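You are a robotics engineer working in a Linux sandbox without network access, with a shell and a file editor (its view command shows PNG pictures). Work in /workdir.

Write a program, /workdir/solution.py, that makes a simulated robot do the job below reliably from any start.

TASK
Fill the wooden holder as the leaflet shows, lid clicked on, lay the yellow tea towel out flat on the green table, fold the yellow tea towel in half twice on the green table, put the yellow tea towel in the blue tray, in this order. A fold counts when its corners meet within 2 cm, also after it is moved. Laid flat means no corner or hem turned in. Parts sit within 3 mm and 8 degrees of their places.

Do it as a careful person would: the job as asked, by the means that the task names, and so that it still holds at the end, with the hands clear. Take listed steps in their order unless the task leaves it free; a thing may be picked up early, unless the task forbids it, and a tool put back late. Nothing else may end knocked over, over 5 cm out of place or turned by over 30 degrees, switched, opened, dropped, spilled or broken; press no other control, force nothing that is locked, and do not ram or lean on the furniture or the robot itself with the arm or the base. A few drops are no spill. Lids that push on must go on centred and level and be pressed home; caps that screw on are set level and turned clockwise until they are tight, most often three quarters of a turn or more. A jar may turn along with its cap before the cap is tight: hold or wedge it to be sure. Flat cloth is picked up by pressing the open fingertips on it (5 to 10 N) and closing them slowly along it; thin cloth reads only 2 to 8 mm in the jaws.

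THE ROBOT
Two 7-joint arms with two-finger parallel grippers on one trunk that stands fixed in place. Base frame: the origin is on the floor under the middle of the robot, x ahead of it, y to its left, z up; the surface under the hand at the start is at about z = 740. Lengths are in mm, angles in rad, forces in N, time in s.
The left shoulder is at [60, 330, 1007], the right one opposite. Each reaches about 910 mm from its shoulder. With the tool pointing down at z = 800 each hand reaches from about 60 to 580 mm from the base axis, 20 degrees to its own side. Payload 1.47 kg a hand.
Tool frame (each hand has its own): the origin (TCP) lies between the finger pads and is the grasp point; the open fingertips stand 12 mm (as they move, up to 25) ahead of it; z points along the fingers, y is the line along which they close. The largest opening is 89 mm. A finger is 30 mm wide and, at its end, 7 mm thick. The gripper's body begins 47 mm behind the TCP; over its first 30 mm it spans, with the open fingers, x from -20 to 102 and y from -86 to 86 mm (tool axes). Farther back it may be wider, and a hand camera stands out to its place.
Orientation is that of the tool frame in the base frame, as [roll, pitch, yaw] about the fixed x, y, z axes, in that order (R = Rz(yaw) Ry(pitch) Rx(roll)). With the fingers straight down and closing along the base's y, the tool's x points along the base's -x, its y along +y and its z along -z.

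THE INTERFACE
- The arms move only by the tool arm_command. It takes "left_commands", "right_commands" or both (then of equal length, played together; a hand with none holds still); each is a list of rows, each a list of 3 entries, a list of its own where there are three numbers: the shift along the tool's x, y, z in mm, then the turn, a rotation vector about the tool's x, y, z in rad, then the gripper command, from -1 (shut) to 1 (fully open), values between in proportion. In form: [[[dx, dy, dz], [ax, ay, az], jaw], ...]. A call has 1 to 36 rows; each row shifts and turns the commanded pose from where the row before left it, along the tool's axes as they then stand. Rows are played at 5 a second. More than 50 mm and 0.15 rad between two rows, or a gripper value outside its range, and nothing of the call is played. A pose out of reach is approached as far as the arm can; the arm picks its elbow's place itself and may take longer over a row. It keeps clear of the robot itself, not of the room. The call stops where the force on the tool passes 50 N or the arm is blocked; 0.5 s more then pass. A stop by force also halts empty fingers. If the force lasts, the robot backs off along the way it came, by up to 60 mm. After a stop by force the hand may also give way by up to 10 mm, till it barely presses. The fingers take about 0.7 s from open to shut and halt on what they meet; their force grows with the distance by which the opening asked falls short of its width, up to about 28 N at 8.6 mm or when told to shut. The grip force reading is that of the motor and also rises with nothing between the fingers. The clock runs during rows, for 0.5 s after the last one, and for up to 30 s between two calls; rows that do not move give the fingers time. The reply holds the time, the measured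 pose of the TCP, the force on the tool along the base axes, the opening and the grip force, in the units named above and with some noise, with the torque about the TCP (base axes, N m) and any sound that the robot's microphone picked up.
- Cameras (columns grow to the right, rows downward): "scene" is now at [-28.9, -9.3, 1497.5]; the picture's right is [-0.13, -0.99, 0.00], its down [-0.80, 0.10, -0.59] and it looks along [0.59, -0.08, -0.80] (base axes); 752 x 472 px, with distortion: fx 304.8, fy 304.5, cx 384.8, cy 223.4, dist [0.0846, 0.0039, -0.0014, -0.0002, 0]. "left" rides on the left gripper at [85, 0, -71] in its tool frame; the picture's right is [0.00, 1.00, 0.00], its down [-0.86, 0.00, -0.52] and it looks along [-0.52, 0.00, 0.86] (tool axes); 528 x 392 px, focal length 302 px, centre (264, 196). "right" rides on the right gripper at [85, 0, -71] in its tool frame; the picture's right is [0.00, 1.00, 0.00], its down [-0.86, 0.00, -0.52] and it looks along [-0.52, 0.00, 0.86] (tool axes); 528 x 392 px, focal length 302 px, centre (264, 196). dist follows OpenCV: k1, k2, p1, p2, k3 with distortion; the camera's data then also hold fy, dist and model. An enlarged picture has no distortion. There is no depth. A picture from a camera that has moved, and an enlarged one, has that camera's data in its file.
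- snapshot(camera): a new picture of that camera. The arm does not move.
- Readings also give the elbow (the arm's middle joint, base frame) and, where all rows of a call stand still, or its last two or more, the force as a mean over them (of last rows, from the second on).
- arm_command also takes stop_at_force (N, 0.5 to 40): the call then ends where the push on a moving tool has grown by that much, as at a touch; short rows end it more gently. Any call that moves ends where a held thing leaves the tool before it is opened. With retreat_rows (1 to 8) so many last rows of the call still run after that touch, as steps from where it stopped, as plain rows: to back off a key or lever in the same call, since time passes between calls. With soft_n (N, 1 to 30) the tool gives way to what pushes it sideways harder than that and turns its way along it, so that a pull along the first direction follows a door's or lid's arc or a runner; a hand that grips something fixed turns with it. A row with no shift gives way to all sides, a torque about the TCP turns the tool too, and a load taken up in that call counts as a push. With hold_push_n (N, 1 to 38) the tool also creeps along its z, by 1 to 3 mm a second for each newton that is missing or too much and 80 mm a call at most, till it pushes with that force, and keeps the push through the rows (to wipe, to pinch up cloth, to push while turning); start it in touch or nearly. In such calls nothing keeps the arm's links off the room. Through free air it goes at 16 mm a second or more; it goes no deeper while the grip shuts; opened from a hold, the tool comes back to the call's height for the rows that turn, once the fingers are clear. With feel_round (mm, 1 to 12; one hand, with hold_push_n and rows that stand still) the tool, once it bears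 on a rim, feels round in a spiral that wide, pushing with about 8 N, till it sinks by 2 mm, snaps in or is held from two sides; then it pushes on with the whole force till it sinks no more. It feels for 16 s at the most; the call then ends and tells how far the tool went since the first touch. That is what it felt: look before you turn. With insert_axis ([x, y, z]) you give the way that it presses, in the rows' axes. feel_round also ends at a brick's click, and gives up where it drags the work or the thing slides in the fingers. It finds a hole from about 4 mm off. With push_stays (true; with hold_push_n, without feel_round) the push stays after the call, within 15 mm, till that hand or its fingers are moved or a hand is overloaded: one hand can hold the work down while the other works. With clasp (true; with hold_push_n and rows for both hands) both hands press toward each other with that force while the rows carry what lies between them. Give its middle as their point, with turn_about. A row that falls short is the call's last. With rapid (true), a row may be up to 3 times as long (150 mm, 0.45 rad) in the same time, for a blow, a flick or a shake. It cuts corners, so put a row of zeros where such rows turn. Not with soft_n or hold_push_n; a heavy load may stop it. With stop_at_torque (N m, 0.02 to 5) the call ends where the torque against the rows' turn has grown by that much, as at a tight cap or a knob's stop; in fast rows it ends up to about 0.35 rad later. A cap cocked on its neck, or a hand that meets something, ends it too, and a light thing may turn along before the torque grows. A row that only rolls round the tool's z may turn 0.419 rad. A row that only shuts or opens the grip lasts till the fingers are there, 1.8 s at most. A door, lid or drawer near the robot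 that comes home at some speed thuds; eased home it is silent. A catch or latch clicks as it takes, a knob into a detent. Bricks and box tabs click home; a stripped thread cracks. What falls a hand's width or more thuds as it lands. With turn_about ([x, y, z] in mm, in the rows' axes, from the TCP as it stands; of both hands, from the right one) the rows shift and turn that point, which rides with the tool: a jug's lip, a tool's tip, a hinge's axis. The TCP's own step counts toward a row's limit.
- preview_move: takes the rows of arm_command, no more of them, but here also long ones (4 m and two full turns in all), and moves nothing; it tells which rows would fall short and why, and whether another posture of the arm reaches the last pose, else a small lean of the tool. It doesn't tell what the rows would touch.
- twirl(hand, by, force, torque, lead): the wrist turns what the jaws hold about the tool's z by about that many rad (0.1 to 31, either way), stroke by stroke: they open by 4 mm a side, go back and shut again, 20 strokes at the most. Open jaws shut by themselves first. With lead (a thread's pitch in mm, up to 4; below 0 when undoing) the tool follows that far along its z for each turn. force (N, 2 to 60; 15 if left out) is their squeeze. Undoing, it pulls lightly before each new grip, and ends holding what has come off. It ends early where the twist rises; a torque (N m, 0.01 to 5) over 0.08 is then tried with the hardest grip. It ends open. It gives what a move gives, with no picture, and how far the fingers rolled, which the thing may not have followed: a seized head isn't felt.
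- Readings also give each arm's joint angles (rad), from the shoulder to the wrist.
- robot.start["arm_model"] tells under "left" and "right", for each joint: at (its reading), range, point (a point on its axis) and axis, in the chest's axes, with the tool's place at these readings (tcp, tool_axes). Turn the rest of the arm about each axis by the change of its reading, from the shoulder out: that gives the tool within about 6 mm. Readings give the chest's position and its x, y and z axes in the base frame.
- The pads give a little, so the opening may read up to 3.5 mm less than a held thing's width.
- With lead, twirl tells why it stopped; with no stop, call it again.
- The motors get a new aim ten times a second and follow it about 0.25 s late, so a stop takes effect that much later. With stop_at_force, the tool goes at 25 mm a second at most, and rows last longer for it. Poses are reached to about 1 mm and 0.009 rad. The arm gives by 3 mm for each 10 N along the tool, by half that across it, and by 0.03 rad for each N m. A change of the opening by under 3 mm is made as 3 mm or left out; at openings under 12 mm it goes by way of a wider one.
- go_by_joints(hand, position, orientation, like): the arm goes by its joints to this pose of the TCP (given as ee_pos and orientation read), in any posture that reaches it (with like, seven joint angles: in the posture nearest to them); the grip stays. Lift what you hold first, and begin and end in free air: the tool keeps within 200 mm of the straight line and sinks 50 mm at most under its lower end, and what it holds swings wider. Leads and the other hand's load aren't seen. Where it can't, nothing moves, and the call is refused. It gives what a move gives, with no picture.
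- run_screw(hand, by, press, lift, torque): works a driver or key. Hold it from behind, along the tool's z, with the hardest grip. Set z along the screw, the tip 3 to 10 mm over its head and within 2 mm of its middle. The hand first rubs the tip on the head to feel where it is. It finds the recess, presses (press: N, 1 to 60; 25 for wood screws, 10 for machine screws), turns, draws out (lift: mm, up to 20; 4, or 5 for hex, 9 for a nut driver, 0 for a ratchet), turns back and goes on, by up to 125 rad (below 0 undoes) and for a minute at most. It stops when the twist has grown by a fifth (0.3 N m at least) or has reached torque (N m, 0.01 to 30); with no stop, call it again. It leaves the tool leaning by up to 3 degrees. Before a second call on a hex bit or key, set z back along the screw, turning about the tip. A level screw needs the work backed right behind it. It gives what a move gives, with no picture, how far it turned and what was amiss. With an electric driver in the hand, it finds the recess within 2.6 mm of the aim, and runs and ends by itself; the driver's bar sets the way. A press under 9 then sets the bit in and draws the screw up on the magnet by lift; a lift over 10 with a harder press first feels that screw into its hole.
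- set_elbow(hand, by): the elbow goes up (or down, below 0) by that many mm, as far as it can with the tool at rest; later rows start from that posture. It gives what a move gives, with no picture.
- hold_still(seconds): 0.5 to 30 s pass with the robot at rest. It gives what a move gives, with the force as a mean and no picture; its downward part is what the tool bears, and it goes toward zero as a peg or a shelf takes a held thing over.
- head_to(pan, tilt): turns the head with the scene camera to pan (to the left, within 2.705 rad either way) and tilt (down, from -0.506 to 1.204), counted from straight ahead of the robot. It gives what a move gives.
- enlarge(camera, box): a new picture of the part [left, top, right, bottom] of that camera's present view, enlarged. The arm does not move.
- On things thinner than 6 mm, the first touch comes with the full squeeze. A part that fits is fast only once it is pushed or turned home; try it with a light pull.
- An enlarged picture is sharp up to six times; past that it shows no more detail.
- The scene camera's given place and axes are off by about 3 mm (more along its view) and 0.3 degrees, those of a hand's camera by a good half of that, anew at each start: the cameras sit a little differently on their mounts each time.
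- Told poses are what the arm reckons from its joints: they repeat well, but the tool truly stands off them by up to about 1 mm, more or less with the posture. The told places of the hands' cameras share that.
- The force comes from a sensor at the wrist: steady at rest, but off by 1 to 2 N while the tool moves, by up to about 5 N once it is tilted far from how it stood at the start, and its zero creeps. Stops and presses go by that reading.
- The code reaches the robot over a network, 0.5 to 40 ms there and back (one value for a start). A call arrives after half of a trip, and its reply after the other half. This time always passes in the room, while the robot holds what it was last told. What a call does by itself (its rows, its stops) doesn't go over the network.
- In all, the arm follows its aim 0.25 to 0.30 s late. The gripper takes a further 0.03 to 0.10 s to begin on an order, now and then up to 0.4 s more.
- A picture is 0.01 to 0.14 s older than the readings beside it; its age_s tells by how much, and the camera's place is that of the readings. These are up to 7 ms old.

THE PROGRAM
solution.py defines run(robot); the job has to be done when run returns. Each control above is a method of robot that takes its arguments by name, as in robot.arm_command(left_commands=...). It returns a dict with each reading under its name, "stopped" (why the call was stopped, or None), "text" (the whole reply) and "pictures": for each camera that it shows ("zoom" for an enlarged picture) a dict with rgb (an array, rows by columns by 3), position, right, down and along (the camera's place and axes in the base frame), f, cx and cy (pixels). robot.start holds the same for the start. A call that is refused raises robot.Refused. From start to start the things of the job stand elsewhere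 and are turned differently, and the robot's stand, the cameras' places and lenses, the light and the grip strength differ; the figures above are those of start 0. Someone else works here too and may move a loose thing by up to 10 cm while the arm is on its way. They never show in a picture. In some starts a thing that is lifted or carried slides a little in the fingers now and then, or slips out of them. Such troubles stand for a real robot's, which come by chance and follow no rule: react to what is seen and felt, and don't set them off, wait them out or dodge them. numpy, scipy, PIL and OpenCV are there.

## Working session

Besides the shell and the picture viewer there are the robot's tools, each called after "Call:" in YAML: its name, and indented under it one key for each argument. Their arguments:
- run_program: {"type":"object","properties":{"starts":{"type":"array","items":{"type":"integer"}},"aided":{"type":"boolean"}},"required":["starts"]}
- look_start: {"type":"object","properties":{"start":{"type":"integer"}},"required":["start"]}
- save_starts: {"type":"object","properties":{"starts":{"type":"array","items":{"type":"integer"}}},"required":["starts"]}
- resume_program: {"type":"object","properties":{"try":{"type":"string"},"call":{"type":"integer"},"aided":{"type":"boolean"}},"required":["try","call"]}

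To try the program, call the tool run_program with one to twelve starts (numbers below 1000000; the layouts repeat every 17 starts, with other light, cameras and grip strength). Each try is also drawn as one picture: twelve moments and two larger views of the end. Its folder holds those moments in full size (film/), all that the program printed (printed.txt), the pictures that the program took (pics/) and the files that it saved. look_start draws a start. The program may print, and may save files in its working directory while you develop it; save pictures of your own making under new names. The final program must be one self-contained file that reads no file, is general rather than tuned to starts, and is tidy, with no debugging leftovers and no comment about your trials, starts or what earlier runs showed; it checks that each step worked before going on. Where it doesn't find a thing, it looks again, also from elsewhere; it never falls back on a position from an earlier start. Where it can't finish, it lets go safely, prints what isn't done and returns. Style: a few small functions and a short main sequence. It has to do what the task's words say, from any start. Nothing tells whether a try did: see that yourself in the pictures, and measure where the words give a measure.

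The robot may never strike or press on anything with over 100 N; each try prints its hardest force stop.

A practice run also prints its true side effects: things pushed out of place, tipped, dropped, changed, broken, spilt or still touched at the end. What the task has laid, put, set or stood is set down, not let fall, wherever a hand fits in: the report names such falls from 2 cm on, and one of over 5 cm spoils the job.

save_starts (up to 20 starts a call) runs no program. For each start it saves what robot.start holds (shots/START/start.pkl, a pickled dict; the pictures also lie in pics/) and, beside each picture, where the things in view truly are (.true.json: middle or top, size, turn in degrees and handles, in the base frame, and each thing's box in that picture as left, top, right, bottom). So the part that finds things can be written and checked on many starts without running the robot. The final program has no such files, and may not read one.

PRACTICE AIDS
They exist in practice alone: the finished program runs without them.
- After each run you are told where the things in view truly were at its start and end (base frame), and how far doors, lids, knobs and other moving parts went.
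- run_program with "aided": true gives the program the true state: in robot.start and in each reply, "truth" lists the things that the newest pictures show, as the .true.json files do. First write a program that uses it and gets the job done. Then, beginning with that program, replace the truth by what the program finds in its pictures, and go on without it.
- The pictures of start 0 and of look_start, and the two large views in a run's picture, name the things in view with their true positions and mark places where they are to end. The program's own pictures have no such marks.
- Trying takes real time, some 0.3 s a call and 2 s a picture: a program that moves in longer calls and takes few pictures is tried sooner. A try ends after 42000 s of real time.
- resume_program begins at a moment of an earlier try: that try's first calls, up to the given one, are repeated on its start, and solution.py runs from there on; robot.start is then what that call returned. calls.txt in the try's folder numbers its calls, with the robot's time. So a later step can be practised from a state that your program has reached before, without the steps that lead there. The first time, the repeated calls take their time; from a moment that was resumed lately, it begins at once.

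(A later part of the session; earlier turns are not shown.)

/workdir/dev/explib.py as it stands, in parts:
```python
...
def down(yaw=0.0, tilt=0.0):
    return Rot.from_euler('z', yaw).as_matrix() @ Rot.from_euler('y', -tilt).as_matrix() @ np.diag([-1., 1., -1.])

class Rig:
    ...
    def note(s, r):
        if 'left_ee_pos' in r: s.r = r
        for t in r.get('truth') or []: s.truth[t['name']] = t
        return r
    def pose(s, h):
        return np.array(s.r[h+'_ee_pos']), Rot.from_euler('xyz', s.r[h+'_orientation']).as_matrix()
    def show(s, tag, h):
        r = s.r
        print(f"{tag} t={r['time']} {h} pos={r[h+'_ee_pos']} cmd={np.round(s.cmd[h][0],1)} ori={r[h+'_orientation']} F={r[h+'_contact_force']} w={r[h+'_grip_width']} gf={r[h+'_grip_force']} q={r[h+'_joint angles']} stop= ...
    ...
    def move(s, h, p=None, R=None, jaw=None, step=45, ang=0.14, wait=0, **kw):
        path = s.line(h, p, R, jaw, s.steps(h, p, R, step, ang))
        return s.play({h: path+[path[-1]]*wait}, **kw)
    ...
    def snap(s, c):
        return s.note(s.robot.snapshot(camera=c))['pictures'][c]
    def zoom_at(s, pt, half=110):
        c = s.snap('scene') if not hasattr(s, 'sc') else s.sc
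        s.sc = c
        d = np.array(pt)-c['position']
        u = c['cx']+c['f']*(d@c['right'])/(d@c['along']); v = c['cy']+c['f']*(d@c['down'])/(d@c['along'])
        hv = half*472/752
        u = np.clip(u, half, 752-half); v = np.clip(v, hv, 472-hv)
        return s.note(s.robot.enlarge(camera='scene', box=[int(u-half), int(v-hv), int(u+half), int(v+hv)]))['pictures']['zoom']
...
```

View /workdir/view/m.png

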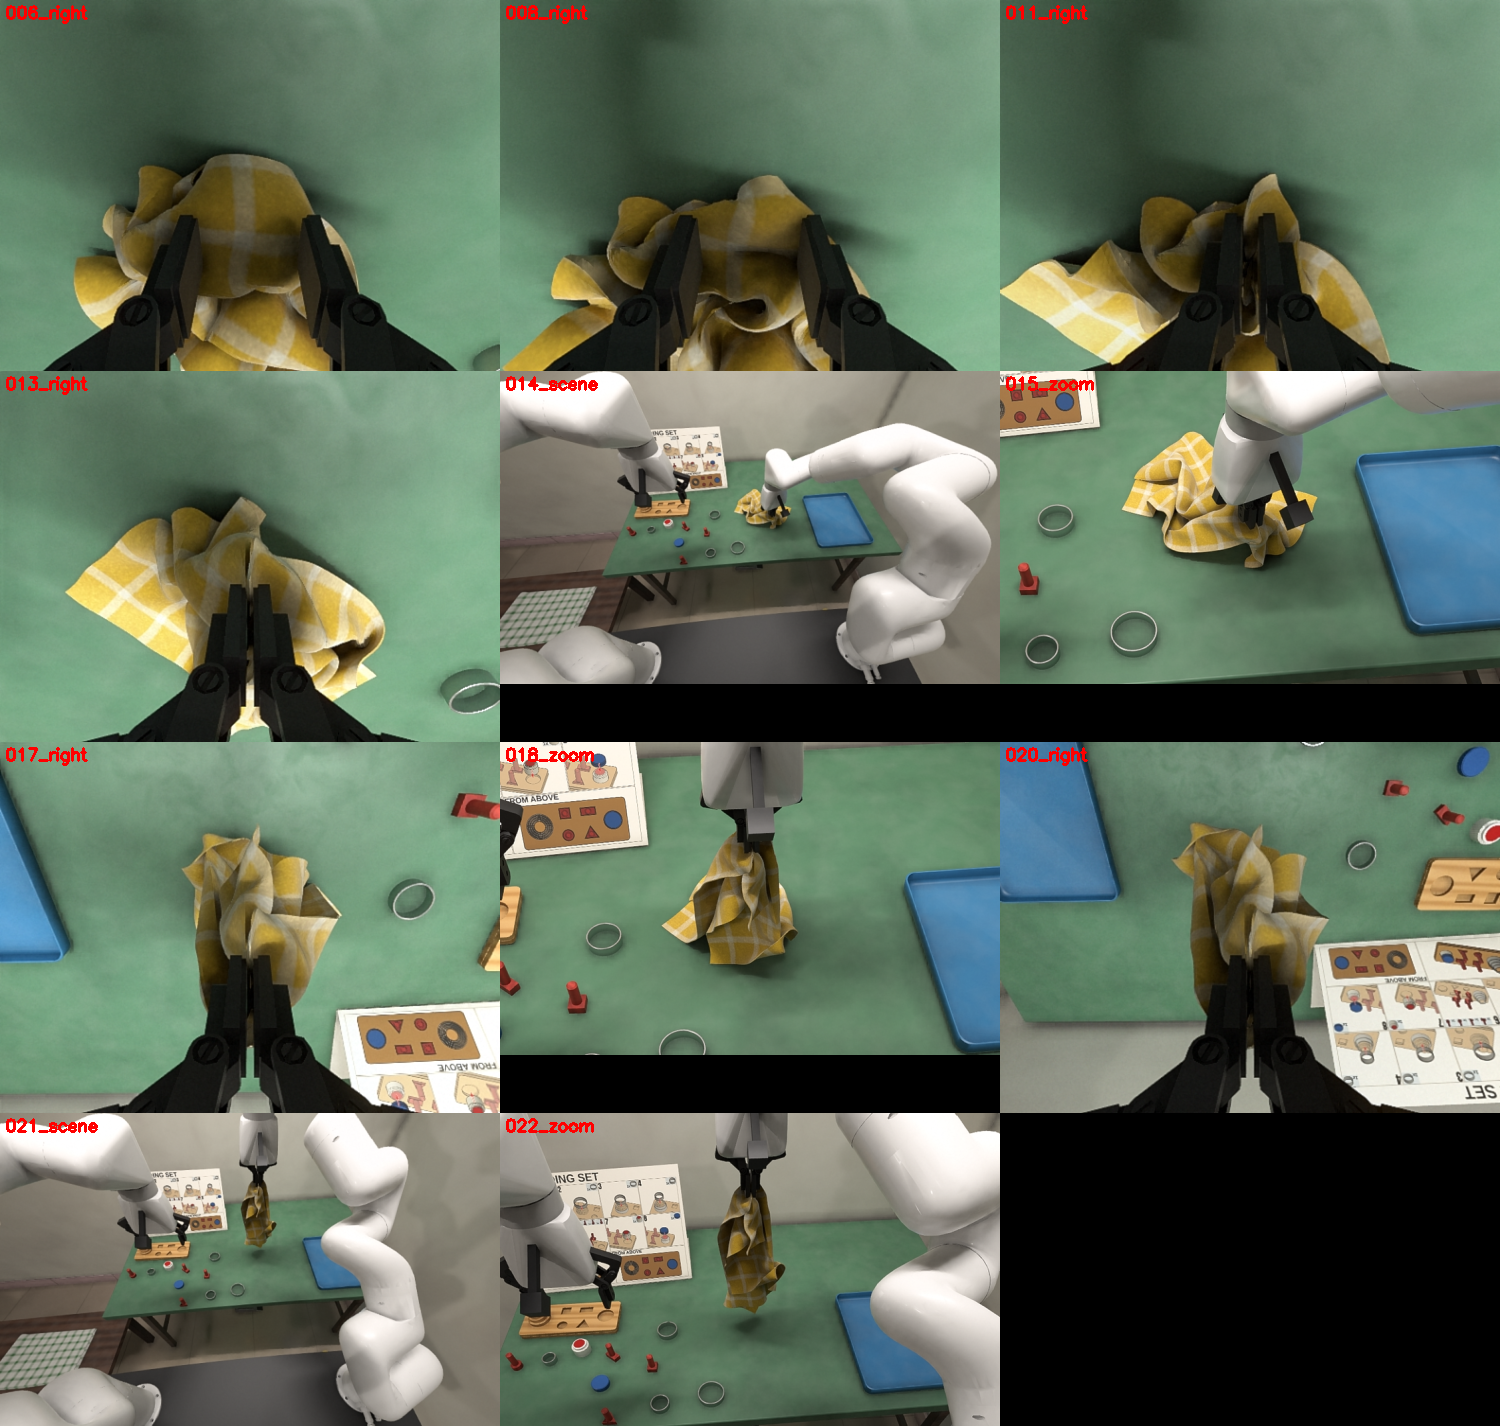

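```bash
cd /workdir/dev && cat > e2.py <<'EOF'
def proj(c, pt):
    d = np.array(pt)-c['position']
    return c['cx']+c['f']*(d@c['right'])/(d@c['along']), c['cy']+c['f']*(d@c['down'])/(d@c['along'])

def run(robot):
    g = Rig(robot); h = 'left'
    T = dict(g.truth); log = []
    t0 = time.time()
    def joints(h, p, R, like):
        r = g.note(robot.go_by_joints(hand=h, position=list(map(float, p)), orientation=Rot.from_matrix(R).as_euler('xyz').tolist(), like=like))
        g.cmd[h] = (np.array(p, float), R); g.dt = 0; g.show('joints', h)
    joints('left', [300, 520, 1000], down(0), [-0.7, -0.5, 0, 2.2, 0, 1.4, 2.4])
    joints('right', [300, -520, 1000], down(0), [-0.7, -0.5, 0, 2.2, 0, 1.4, 2.4])
    log.append(('scene', g.snap('scene')))
    H = np.array(T['wooden holder']['centre'])
    log.append(('scene_parts', g.zoom_at([H[0]-120, 290, 740], 150)))
    log.append(('scene_towel', g.zoom_at(T['yellow tea towel']['centre'], 80)))
    def look(tag, pt, half):
        c = g.snap(h); u, v = proj(c, pt); hv = half*392/528
        u = np.clip(u, half, 528-half); v = np.clip(v, hv, 392-hv)
        z = robot.enlarge(camera=h, box=[int(u-half), int(v-hv), int(u+half), int(v+hv)])['pictures']['zoom']
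        log.append((tag, dict(z, full=c, pose=g.pose(h))))
    for yaw in (0.4, 1.2, 2.0):
        g.move(h, [min(H[0], 700), H[1], 930], down(yaw), wait=2); g.show('holder', h)
        look('holder', [H[0], H[1], 758], 150)
    for n, t in T.items():
        if any(k in n for k in ('ring', 'stamp', 'pot')):
            c = t['centre']
            for yaw in (1.0, 2.3):
                g.move(h, [c[0], c[1], 860], down(yaw), wait=2); g.show(n, h)
                look(n, c, 66)
    pickle.dump((T, log), open('log.pkl', 'wb'))
    print('real', time.time()-t0, t0)
EOF
cat explib.py e2.py > ../solution.py
```

```text
(no output)
```

Call:
run_program:
  starts: [1,5,8,12]
  aided: true

```text
start 1: the program ran to its end; ended at 69 s after 75 calls; force stops 0; side effects: none; picture: runs/005_start1/film.png
truly, at the start (base frame, mm): wooden holder middle [656.0, 262.0, 769.0], turned -85.0 degrees; large pastry ring middle [508.0, 341.0, 748.0], turned -175.0 degrees; medium pastry ring middle [394.0, 538.0, 748.0], turned 17.0 degrees; small pastry ring middle [486.0, 130.0, 748.0], turned 95.0 degrees; tiny pastry ring middle [547.0, 471.0, 748.0], turned 55.0 degrees; round cake stamp middle [461.0, 425.0, 765.0], turned 66.0 degrees; square cake stamp middle [559.0, 185.0, 765.0], turned 27.0 degrees; triangular cake stamp middle [427.0, 334.0, 765.0], turned -67.0 degrees; oblong cake stamp middle [418.0, 231.0, 765.0], turned 119.0 degrees; dye pot middle [356.0, 446.0, 755.0], turned 173.0 degrees; dye pot lid middle [505.0, 551.0, 746.0], turned 38.0 degrees; yellow tea towel middle [574.0, -35.0, 758.0], its own corners [[475.0, -40.0, 741.0], [525.0, -146.0, 755.0], [757.0, 0.0, 741.0], [674.0, 132.0, 743.0]], 32% lying open; green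 table top [665.0, 0.0, 740.0], turned -90.0 degrees; tray top [617.0, -296.0, 744.0], turned -106.0 degrees; blue tray middle [617.0, -296.0, 752.0], turned -106.0 degrees; holder leaflet middle [851.0, 328.0, 873.0], turned -85.0 degrees
truly, at the end (base frame, mm): wooden holder middle [656.0, 262.0, 769.0], turned -85.0 degrees; medium pastry ring middle [394.0, 538.0, 748.0], turned 17.0 degrees; small pastry ring middle [486.0, 130.0, 748.0], turned 95.0 degrees; tiny pastry ring middle [547.0, 471.0, 748.0], turned 55.0 degrees; round cake stamp middle [461.0, 425.0, 765.0], turned 66.0 degrees; square cake stamp middle [559.0, 185.0, 765.0], turned 27.0 degrees; oblong cake stamp middle [418.0, 231.0, 765.0], turned 119.0 degrees; dye pot middle [356.0, 446.0, 755.0], turned 173.0 degrees; dye pot lid middle [505.0, 551.0, 746.0], turned 38.0 degrees; yellow tea towel middle [574.0, -35.0, 758.0], its own corners [[475.0, -40.0, 741.0], [525.0, -146.0, 755.0], [757.0, 0.0, 741.0], [674.0, 132.0, 743.0]], 32% lying open; tray top [617.0, -296.0, 744.0], turned -106.0 degrees; holder leaflet middle [851.0, 328.0, 873.0], turned -85.0 degrees
left pos=[637.2, 406.6, 858.7] cmd=[461. 425. 860.] ori=[3.133, 0.004, 2.162] F=[0.0, 0.0, -0.1] w=88.9 gf=0.1 q=[-2.335, -1.503, 1.384, 1.621, 1.499, 1.745, 1.335] stop=None real=2.5
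round cake stamp t=39.3 left pos=[637.4, 406.6, 858.7] cmd=[461. 425. 860.] ori=[-3.138, 0.01, -2.821] F=[0.0, 0.1, 0.0] w=88.9 gf=0.1 q=[-2.337, -1.508, 1.379, 1.62, 1.506, 1.752, 2.635] stop=None real=2.2
square cake stamp t=42.2 left pos=[377.6, 411.9, 855.2] cmd=[559. 185. 860.] ori=[3.134, 0.009, 2.159] F=[0.0, 0.4, -0.2] w=88.9 gf=0.1 q=[-1.77, -1.581, 1.248, 2.576, 1.312, 1.749, 0.934] stop=None real=2.5
square cake stamp t=45.2 left pos=[378.0, 411.7, 855.1] cmd=[559. 185. 860.] ori=[-3.138, 0.009, -2.824] F=[-0.1, 0.4, -0.1] w=88.9 gf=0.1 q=[-1.81, -1.7, 1.229, 2.569, 1.36, 1.861, 2.213] stop=None real=2.3
triangular cake stamp t=48.2 left pos=[567.4, 473.1, 857.4] cmd=[427. 334. 860.] ori=[3.133, 0.003, 2.161] F=[0.0, 0.2, -0.1] w=88.9 gf=0.1 q=[-2.318, -1.503, 1.375, 1.866, 1.454, 1.731, 1.103] stop=None real=2.4
triangular cake stamp t=51.2 left pos=[567.3, 473.6, 857.1] cmd=[427. 334. 860.] ori=[-3.138, 0.009, -2.824] F=[0.1, 0.2, 0.2] w=88.9 gf=0.1 q=[-2.328, -1.539, 1.351, 1.864, 1.485, 1.768, 2.396] stop=None real=2.4
oblong cake stamp t=54.2 left pos=[476.4, 522.9, 856.4] cmd=[418. 231. 860.] ori=[3.14, 0.007, 2.166] F=[-0.1, 0.1, -0.1] w=88.9 gf=0.0 q=[-2.297, -1.494, 1.353, 2.126, 1.396, 1.717, 0.866] stop=None real=2.4
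oblong cake stamp t=57.2 left pos=[476.3, 523.2, 856.1] cmd=[418. 231. 860.] ori=[-3.142, 0.01, -2.822] F=[-0.1, 0.2, -0.2] w=88.9 gf=0.0 q=[-2.307, -1.567, 1.321, 2.129, 1.442, 1.775, 2.152] stop=None real=2.4
dye pot t=60.2 left pos=[698.6, 493.5, 858.8] cmd=[356. 446. 860.] ori=[3.133, 0.01, 2.159] F=[-0.1, 0.1, -0.1] w=88.9 gf=0.0 q=[-2.723, -1.457, 1.447, 1.187, 1.524, 1.721, 1.382] stop=None real=2.3
dye pot t=63.1 left pos=[698.8, 494.0, 859.0] cmd=[356. 446. 860.] ori=[-3.135, 0.009, -2.82] F=[0.0, 0.3, -0.1] w=88.9 gf=0.0 q=[-2.726, -1.454, 1.45, 1.18, 1.517, 1.721, 2.688] stop=None real=2.4
dye pot lid t=66.1 left pos=[735.3, 316.1, 859.0] cmd=[505. 551. 860.] ori=[3.134, 0.005, 2.163] F=[-0.1, 0.1, -0.2] w=88.9 gf=0.0 q=[-2.529, -1.466, 1.433, 1.054, 1.55, 1.733, 1.712] stop=None real=2.5
dye pot lid t=69.1 left pos=[735.3, 316.1, 859.3] cmd=[505. 551. 860.] ori=[-3.135, 0.011, -2.822] F=[0.1, 0.2, -0.2] w=88.9 gf=0.0 q=[-2.525, -1.466, 1.433, 1.061, 1.553, 1.733, 3.007] stop=None real=2.3
real 75.83472442626953 1798815367.098638

start 5: the program ran to its end; ended at 70 s after 75 calls; force stops 0; side effects: none; picture: runs/005_start5/film.png
truly, at the start (base frame, mm): wooden holder middle [706.0, 272.0, 769.0], turned 99.0 degrees; large pastry ring middle [528.0, 387.0, 748.0], turned 176.0 degrees; medium pastry ring middle [651.0, 471.0, 748.0], turned 173.0 degrees; small pastry ring middle [582.0, 307.0, 748.0], turned -101.0 degrees; tiny pastry ring middle [450.0, 218.0, 748.0], turned 157.0 degrees; round cake stamp middle [514.0, 96.0, 765.0], turned -100.0 degrees; square cake stamp middle [575.0, 144.0, 765.0], turned 46.0 degrees; triangular cake stamp middle [581.0, 561.0, 765.0], turned 177.0 degrees; oblong cake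 stamp middle [516.0, 255.0, 765.0], turned -97.0 degrees; dye pot middle [493.0, 536.0, 755.0], turned 156.0 degrees; dye pot lid middle [470.0, 466.0, 746.0], turned -72.0 degrees; yellow tea towel middle [628.0, -58.0, 761.0], its own corners [[529.0, -99.0, 741.0], [639.0, -159.0, 757.0], [762.0, 2.0, 741.0], [639.0, 66.0, 741.0]], 24% lying open; green table top [765.0, 0.0, 740.0], turned -90.0 degrees; tray top [744.0, -426.0, 744.0], turned -87.0 degrees; holder leaflet middle [929.0, 340.0, 873.0], turned -84.0 degrees
truly, at the end (base frame, mm): wooden holder middle [706.0, 272.0, 769.0], turned 99.0 degrees; medium pastry ring middle [651.0, 471.0, 748.0], turned 173.0 degrees; small pastry ring middle [582.0, 307.0, 748.0], turned -101.0 degrees; tiny pastry ring middle [450.0, 218.0, 748.0], turned 157.0 degrees; round cake stamp middle [514.0, 96.0, 765.0], turned -100.0 degrees; square cake stamp middle [575.0, 144.0, 765.0], turned 46.0 degrees; triangular cake stamp middle [581.0, 561.0, 765.0], turned 177.0 degrees; oblong cake stamp middle [516.0, 255.0, 765.0], turned -97.0 degrees; dye pot middle [493.0, 536.0, 755.0], turned 156.0 degrees; yellow tea towel middle [628.0, -58.0, 761.0], its own corners [[529.0, -99.0, 741.0], [639.0, -159.0, 757.0], [762.0, 2.0, 741.0], [639.0, 66.0, 741.0]], 24% lying open; green table top [765.0, 0.0, 740.0], turned -90.0 degrees; tray top [744.0, -426.0, 744.0], turned -87.0 degrees; holder leaflet middle [929.0, 340.0, 873.0], turned -84.0 degrees
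6, 629.6, 879.2] cmd=[514.  96. 860.] ori=[3.124, 0.005, 2.028] F=[-0.3, 0.2, -0.2] w=88.8 gf=0.0 q=[-2.679, -1.412, 1.395, 1.754, 1.398, 1.705, 0.712] stop=None real=2.3
round cake stamp t=42.5 left pos=[521.6, 629.6, 879.4] cmd=[514.  96. 860.] ori=[-3.14, 0.019, -2.957] F=[-0.2, 0.0, 0.5] w=88.8 gf=0.1 q=[-2.691, -1.468, 1.353, 1.752, 1.445, 1.758, 2.004] stop=None real=2.4
square cake stamp t=45.5 left pos=[531.3, 553.0, 879.9] cmd=[575. 144. 860.] ori=[3.119, 0.011, 2.026] F=[0.0, -0.1, 0.1] w=88.8 gf=0.0 q=[-2.464, -1.435, 1.36, 1.883, 1.398, 1.719, 0.796] stop=None real=2.2
square cake stamp t=48.4 left pos=[531.3, 553.4, 880.1] cmd=[575. 144. 860.] ori=[-3.138, 0.023, -2.955] F=[-0.2, -0.3, 0.3] w=88.8 gf=0.0 q=[-2.482, -1.499, 1.318, 1.878, 1.445, 1.78, 2.089] stop=None real=2.6
triangular cake stamp t=50.5 left pos=[773.6, 398.3, 885.2] cmd=[581. 561. 860.] ori=[3.122, 0.012, 2.424] F=[-0.2, -0.6, 0.1] w=88.8 gf=0.1 q=[-3.053, -1.389, 1.496, 0.365, 1.576, 1.744, 2.142] stop=None real=1.8
triangular cake stamp t=52.7 left pos=[773.1, 400.1, 884.5] cmd=[581. 561. 860.] ori=[-3.134, 0.026, -2.868] F=[-0.1, -0.1, 0.0] w=88.8 gf=0.1 q=[-2.974, -1.395, 1.494, 0.503, 1.56, 1.737, 3.072] stop=None real=2.0
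oblong cake stamp t=55.6 left pos=[527.5, 594.0, 877.9] cmd=[516. 255. 860.] ori=[3.115, 0.019, 2.112] F=[-0.1, -0.2, 0.4] w=88.8 gf=0.1 q=[-2.56, -1.328, 1.445, 1.829, 1.335, 1.621, 0.843] stop=None real=2.6
oblong cake stamp t=58.6 left pos=[527.8, 594.3, 877.9] cmd=[516. 255. 860.] ori=[-3.133, 0.028, -2.875] F=[-0.1, -0.3, 0.2] w=88.8 gf=0.0 q=[-2.576, -1.405, 1.395, 1.822, 1.393, 1.691, 2.129] stop=None real=2.6
dye pot t=61.0 left pos=[753.1, 503.3, 884.2] cmd=[493. 536. 860.] ori=[3.119, 0.016, 2.283] F=[-0.1, 0.2, 0.3] w=88.8 gf=0.1 q=[-3.079, -1.367, 1.597, 0.576, 1.449, 1.702, 1.763] stop=None real=2.2
dye pot t=64.0 left pos=[753.3, 503.1, 883.7] cmd=[493. 536. 860.] ori=[-3.133, 0.031, -2.702] F=[-0.3, 0.1, 0.2] w=88.8 gf=0.0 q=[-3.058, -1.368, 1.592, 0.607, 1.449, 1.695, 3.051] stop=None real=2.5
dye pot lid t=66.9 left pos=[692.0, 545.1, 882.2] cmd=[470. 466. 860.] ori=[3.117, 0.019, 2.283] F=[-0.4, -0.1, 0.5] w=88.8 gf=0.2 q=[-2.826, -1.342, 1.557, 1.127, 1.389, 1.656, 1.461] stop=None real=2.4
dye pot lid t=69.9 left pos=[692.4, 545.0, 882.3] cmd=[470. 466. 860.] ori=[-3.126, 0.028, -2.698] F=[0.1, -0.5, 0.2] w=88.8 gf=0.0 q=[-2.831, -1.349, 1.546, 1.122, 1.405, 1.669, 2.761] stop=None real=2.4
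real 78.97391629219055 1798815367.1143305

start 8: the program ran to its end; ended at 76 s after 75 calls; force stops 0; side effects: none; picture: runs/005_start8/film.png
truly, at the start (base frame, mm): wooden holder middle [565.0, 370.0, 769.0], turned -90.0 degrees; large pastry ring middle [379.0, 271.0, 748.0], turned 50.0 degrees; medium pastry ring middle [356.0, 401.0, 748.0], turned -91.0 degrees; small pastry ring middle [365.0, 555.0, 748.0], turned -169.0 degrees; tiny pastry ring middle [476.0, 177.0, 748.0], turned 175.0 degrees; round cake stamp middle [469.0, 481.0, 765.0], turned 125.0 degrees; square cake stamp middle [653.0, 383.0, 765.0], turned 33.0 degrees; triangular cake stamp middle [411.0, 473.0, 765.0], turned 47.0 degrees; oblong cake stamp middle [473.0, 260.0, 765.0], turned 93.0 degrees; dye pot middle [347.0, 135.0, 755.0], turned 138.0 degrees; dye pot lid middle [292.0, 378.0, 746.0], turned -77.0 degrees; yellow tea towel middle [497.0, 26.0, 760.0], its own corners [[402.0, -21.0, 741.0], [492.0, -75.0, 741.0], [636.0, 61.0, 741.0], [470.0, 130.0, 741.0]], 26% lying open; green table top [615.0, 0.0, 740.0], turned -90.0 degrees; tray top [496.0, -304.0, 744.0], turned -82.0 degrees; blue tray middle [496.0, -304.0, 752.0], turned -82.0 degrees
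truly, at the end (base frame, mm): wooden holder middle [565.0, 370.0, 769.0], turned -90.0 degrees; large pastry ring middle [379.0, 271.0, 748.0], turned 50.0 degrees; tiny pastry ring middle [476.0, 177.0, 748.0], turned 175.0 degrees; round cake stamp middle [469.0, 481.0, 765.0], turned 125.0 degrees; square cake stamp middle [653.0, 383.0, 765.0], turned 33.0 degrees; oblong cake stamp middle [473.0, 260.0, 765.0], turned 93.0 degrees; dye pot middle [347.0, 135.0, 755.0], turned 138.0 degrees; dye pot lid middle [292.0, 378.0, 746.0], turned -77.0 degrees; yellow tea towel middle [497.0, 26.0, 760.0], its own corners [[402.0, -21.0, 741.0], [492.0, -75.0, 741.0], [636.0, 61.0, 741.0], [470.0, 130.0, 741.0]], 26% lying open; green table top [615.0, 0.0, 740.0], turned -90.0 degrees; tray top [496.0, -304.0, 744.0], turned -82.0 degrees; blue tray middle [496.0, -304.0, 752.0], turned -82.0 degrees; holder leaflet middle [818.0, 354.0, 873.0], turned -83.0 degrees
d cake stamp t=43.4 left pos=[599.6, 511.5, 859.7] cmd=[469. 481. 860.] ori=[3.142, 0.0, 2.709] F=[0.1, 0.5, -0.2] w=88.8 gf=0.1 q=[-2.492, -1.47, 1.405, 1.667, 1.454, 1.726, 1.672] stop=None real=2.7
round cake stamp t=46.4 left pos=[599.4, 511.2, 859.7] cmd=[469. 481. 860.] ori=[3.138, 0.0, -2.272] F=[-0.1, -0.2, 0.3] w=88.8 gf=0.1 q=[-2.496, -1.496, 1.382, 1.667, 1.475, 1.749, 2.974] stop=None real=2.2
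square cake stamp t=49.4 left pos=[527.3, 315.6, 859.7] cmd=[653. 383. 860.] ori=[3.138, 0.002, 2.712] F=[-0.4, 0.0, 0.5] w=88.8 gf=0.1 q=[-1.864, -1.545, 1.325, 2.087, 1.426, 1.766, 1.881] stop=None real=2.6
square cake stamp t=52.0 left pos=[527.3, 315.6, 859.8] cmd=[653. 383. 860.] ori=[3.141, -0.002, -2.381] F=[0.0, 0.0, 0.1] w=88.8 gf=0.1 q=[-1.927, -1.726, 1.227, 2.08, 1.541, 1.948, 3.06] stop=None real=2.2
triangular cake stamp t=55.0 left pos=[610.1, 559.8, 860.0] cmd=[411. 473. 860.] ori=[3.142, -0.001, 2.599] F=[0.0, -0.3, -0.2] w=88.8 gf=0.1 q=[-2.672, -1.583, 1.3, 1.534, 1.592, 1.841, 1.538] stop=None real=2.6
triangular cake stamp t=58.0 left pos=[610.1, 560.0, 859.5] cmd=[411. 473. 860.] ori=[3.14, -0.002, -2.377] F=[-0.2, 0.1, 0.1] w=88.8 gf=0.1 q=[-2.672, -1.583, 1.302, 1.534, 1.59, 1.84, 2.845] stop=None real=2.5
oblong cake stamp t=61.0 left pos=[399.6, 491.1, 860.0] cmd=[473. 260. 860.] ori=[3.14, 0.0, 2.6] F=[0.2, 0.4, 0.1] w=88.8 gf=0.1 q=[-2.145, -1.7, 1.234, 2.403, 1.408, 1.89, 1.19] stop=None real=2.7
oblong cake stamp t=64.0 left pos=[399.6, 490.9, 859.7] cmd=[473. 260. 860.] ori=[3.138, -0.002, -2.382] F=[0.0, -0.2, 0.5] w=88.8 gf=0.0 q=[-2.152, -1.716, 1.23, 2.4, 1.412, 1.906, 2.489] stop=None real=2.6
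dye pot t=66.9 left pos=[270.3, 613.3, 859.7] cmd=[347. 135. 860.] ori=[3.14, 0.0, 2.599] F=[-0.1, 0.1, 0.2] w=88.8 gf=0.1 q=[-2.503, -1.506, 1.271, 2.489, 1.293, 1.698, 0.721] stop=None real=2.6
dye pot t=69.9 left pos=[270.8, 613.3, 859.9] cmd=[347. 135. 860.] ori=[3.138, -0.004, -2.381] F=[-0.3, 0.4, 0.4] w=88.8 gf=0.0 q=[-2.548, -1.639, 1.243, 2.478, 1.346, 1.824, 2.0] stop=None real=2.5
dye pot lid t=72.9 left pos=[512.0, 675.1, 859.8] cmd=[292. 378. 860.] ori=[-3.14, -0.004, 2.599] F=[0.1, 0.3, 0.3] w=88.8 gf=0.0 q=[-2.824, -1.499, 1.381, 1.667, 1.477, 1.752, 1.234] stop=None real=2.4
dye pot lid t=75.9 left pos=[511.7, 675.9, 859.8] cmd=[292. 378. 860.] ori=[3.14, -0.003, -2.382] F=[0.0, 0.2, 0.3] w=88.8 gf=0.1 q=[-2.831, -1.517, 1.367, 1.665, 1.492, 1.77, 2.534] stop=None real=2.4
real 83.55220365524292 1798815367.1151612

start 12: the program ran to its end; ended at 78 s after 75 calls; force stops 0; side effects: none; picture: runs/005_start12/film.png
truly, at the start (base frame, mm): wooden holder middle [622.0, 407.0, 769.0], turned -92.0 degrees; large pastry ring middle [601.0, 165.0, 748.0], turned -37.0 degrees; medium pastry ring middle [486.0, 443.0, 748.0], turned 132.0 degrees; small pastry ring middle [409.0, 252.0, 748.0], turned 3.0 degrees; tiny pastry ring middle [369.0, 382.0, 748.0], turned 63.0 degrees; round cake stamp middle [550.0, 249.0, 765.0], turned -3.0 degrees; square cake stamp middle [477.0, 322.0, 765.0], turned -129.0 degrees; triangular cake stamp middle [412.0, 483.0, 765.0], turned -152.0 degrees; oblong cake stamp middle [480.0, 149.0, 765.0], turned -132.0 degrees; dye pot middle [407.0, 105.0, 755.0], turned -101.0 degrees; dye pot lid middle [496.0, 236.0, 746.0], turned 88.0 degrees; yellow tea towel middle [550.0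, -89.0, 760.0], its own corners [[467.0, -149.0, 741.0], [586.0, -192.0, 764.0], [685.0, -18.0, 747.0], [508.0, 10.0, 741.0]], 23% lying open; green table top [665.0, -50.0, 740.0], turned -90.0 degrees; tray top [630.0, -363.0, 744.0], turned -73.0 degrees
truly, at the end (base frame, mm): wooden holder middle [622.0, 407.0, 769.0], turned -92.0 degrees; large pastry ring middle [601.0, 165.0, 748.0], turned -37.0 degrees; medium pastry ring middle [486.0, 443.0, 748.0], turned 132.0 degrees; small pastry ring middle [409.0, 252.0, 748.0], turned 3.0 degrees; tiny pastry ring middle [369.0, 382.0, 748.0], turned 63.0 degrees; square cake stamp middle [477.0, 322.0, 765.0], turned -129.0 degrees; triangular cake stamp middle [412.0, 483.0, 765.0], turned -152.0 degrees; dye pot middle [407.0, 105.0, 755.0], turned -101.0 degrees; yellow tea towel middle [550.0, -89.0, 760.0], its own corners [[467.0, -149.0, 741.0], [586.0, -192.0, 764.0], [685.0, -18.0, 747.0], [508.0, 10.0, 741.0]], 23% lying open; green table top [665.0, -50.0, 740.0], turned -90.0 degrees; tray top [630.0, -363.0, 744.0], turned -73.0 degrees; blue tray middle [630.0, -363.0, 752.0], turned -73.0 degrees
t pos=[443.1, 434.0, 860.2] cmd=[550. 249. 860.] ori=[-3.142, -0.003, 2.779] F=[0.3, -0.1, -0.1] w=88.8 gf=0.1 q=[-2.002, -1.634, 1.264, 2.332, 1.396, 1.834, 1.573] stop=None real=2.5
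round cake stamp t=48.1 left pos=[443.6, 433.5, 860.1] cmd=[550. 249. 860.] ori=[3.14, -0.002, -2.201] F=[0.2, -0.3, -0.2] w=88.8 gf=0.0 q=[-2.028, -1.709, 1.236, 2.328, 1.436, 1.909, 2.868] stop=None real=2.4
square cake stamp t=51.1 left pos=[499.7, 520.3, 859.9] cmd=[477. 322. 860.] ori=[-3.136, 0.0, 2.782] F=[0.1, -0.4, -0.1] w=88.8 gf=0.1 q=[-2.353, -1.58, 1.309, 2.037, 1.459, 1.812, 1.522] stop=None real=2.3
square cake stamp t=54.1 left pos=[499.3, 520.3, 859.6] cmd=[477. 322. 860.] ori=[-3.138, 0.0, -2.208] F=[0.3, -0.3, -0.1] w=88.8 gf=0.0 q=[-2.36, -1.618, 1.288, 2.042, 1.487, 1.845, 2.812] stop=None real=2.3
triangular cake stamp t=57.0 left pos=[643.0, 616.2, 859.4] cmd=[412. 483. 860.] ori=[-3.138, -0.003, 2.775] F=[-0.1, -0.6, 0.2] w=88.8 gf=0.1 q=[-2.911, -1.501, 1.379, 1.22, 1.569, 1.78, 1.778] stop=None real=2.7
triangular cake stamp t=60.4 left pos=[641.1, 616.3, 859.5] cmd=[412. 483. 860.] ori=[-3.138, 0.0, -2.216] F=[0.4, -0.5, 0.0] w=88.8 gf=0.0 q=[-2.908, -1.546, 1.318, 1.244, 1.634, 1.817, 3.06] stop=None real=2.8
oblong cake stamp t=63.4 left pos=[330.5, 481.1, 859.6] cmd=[480. 149. 860.] ori=[3.14, 0.0, 2.78] F=[0.1, -0.1, 0.3] w=88.8 gf=0.0 q=[-2.019, -1.691, 1.204, 2.616, 1.309, 1.855, 1.271] stop=None real=2.4
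oblong cake stamp t=66.4 left pos=[330.7, 481.6, 860.0] cmd=[480. 149. 860.] ori=[-3.14, -0.003, -2.203] F=[0.0, -0.2, 0.2] w=88.8 gf=0.1 q=[-2.026, -1.689, 1.203, 2.613, 1.307, 1.861, 2.566] stop=None real=2.4
dye pot t=69.3 left pos=[272.6, 543.8, 859.8] cmd=[407. 105. 860.] ori=[-3.138, 0.004, 2.78] F=[0.0, -0.2, 0.0] w=88.8 gf=0.1 q=[-2.192, -1.468, 1.216, 2.653, 1.21, 1.648, 1.047] stop=None real=2.4
dye pot t=72.3 left pos=[272.5, 543.9, 859.8] cmd=[407. 105. 860.] ori=[3.141, 0.0, -2.204] F=[0.3, -0.4, -0.1] w=88.8 gf=0.0 q=[-2.25, -1.627, 1.206, 2.644, 1.272, 1.792, 2.304] stop=None real=2.4
dye pot lid t=75.3 left pos=[419.6, 484.0, 860.1] cmd=[496. 236. 860.] ori=[-3.138, -0.002, 2.779] F=[-0.2, -0.5, 0.3] w=88.8 gf=0.0 q=[-2.096, -1.525, 1.295, 2.354, 1.34, 1.735, 1.445] stop=None real=2.3
dye pot lid t=78.2 left pos=[419.1, 483.9, 860.6] cmd=[496. 236. 860.] ori=[3.14, -0.002, -2.206] F=[0.0, -0.6, -0.3] w=88.8 gf=0.0 q=[-2.122, -1.62, 1.265, 2.353, 1.384, 1.822, 2.728] stop=None real=2.4
real 85.82342767715454 1798815367.7652063
```

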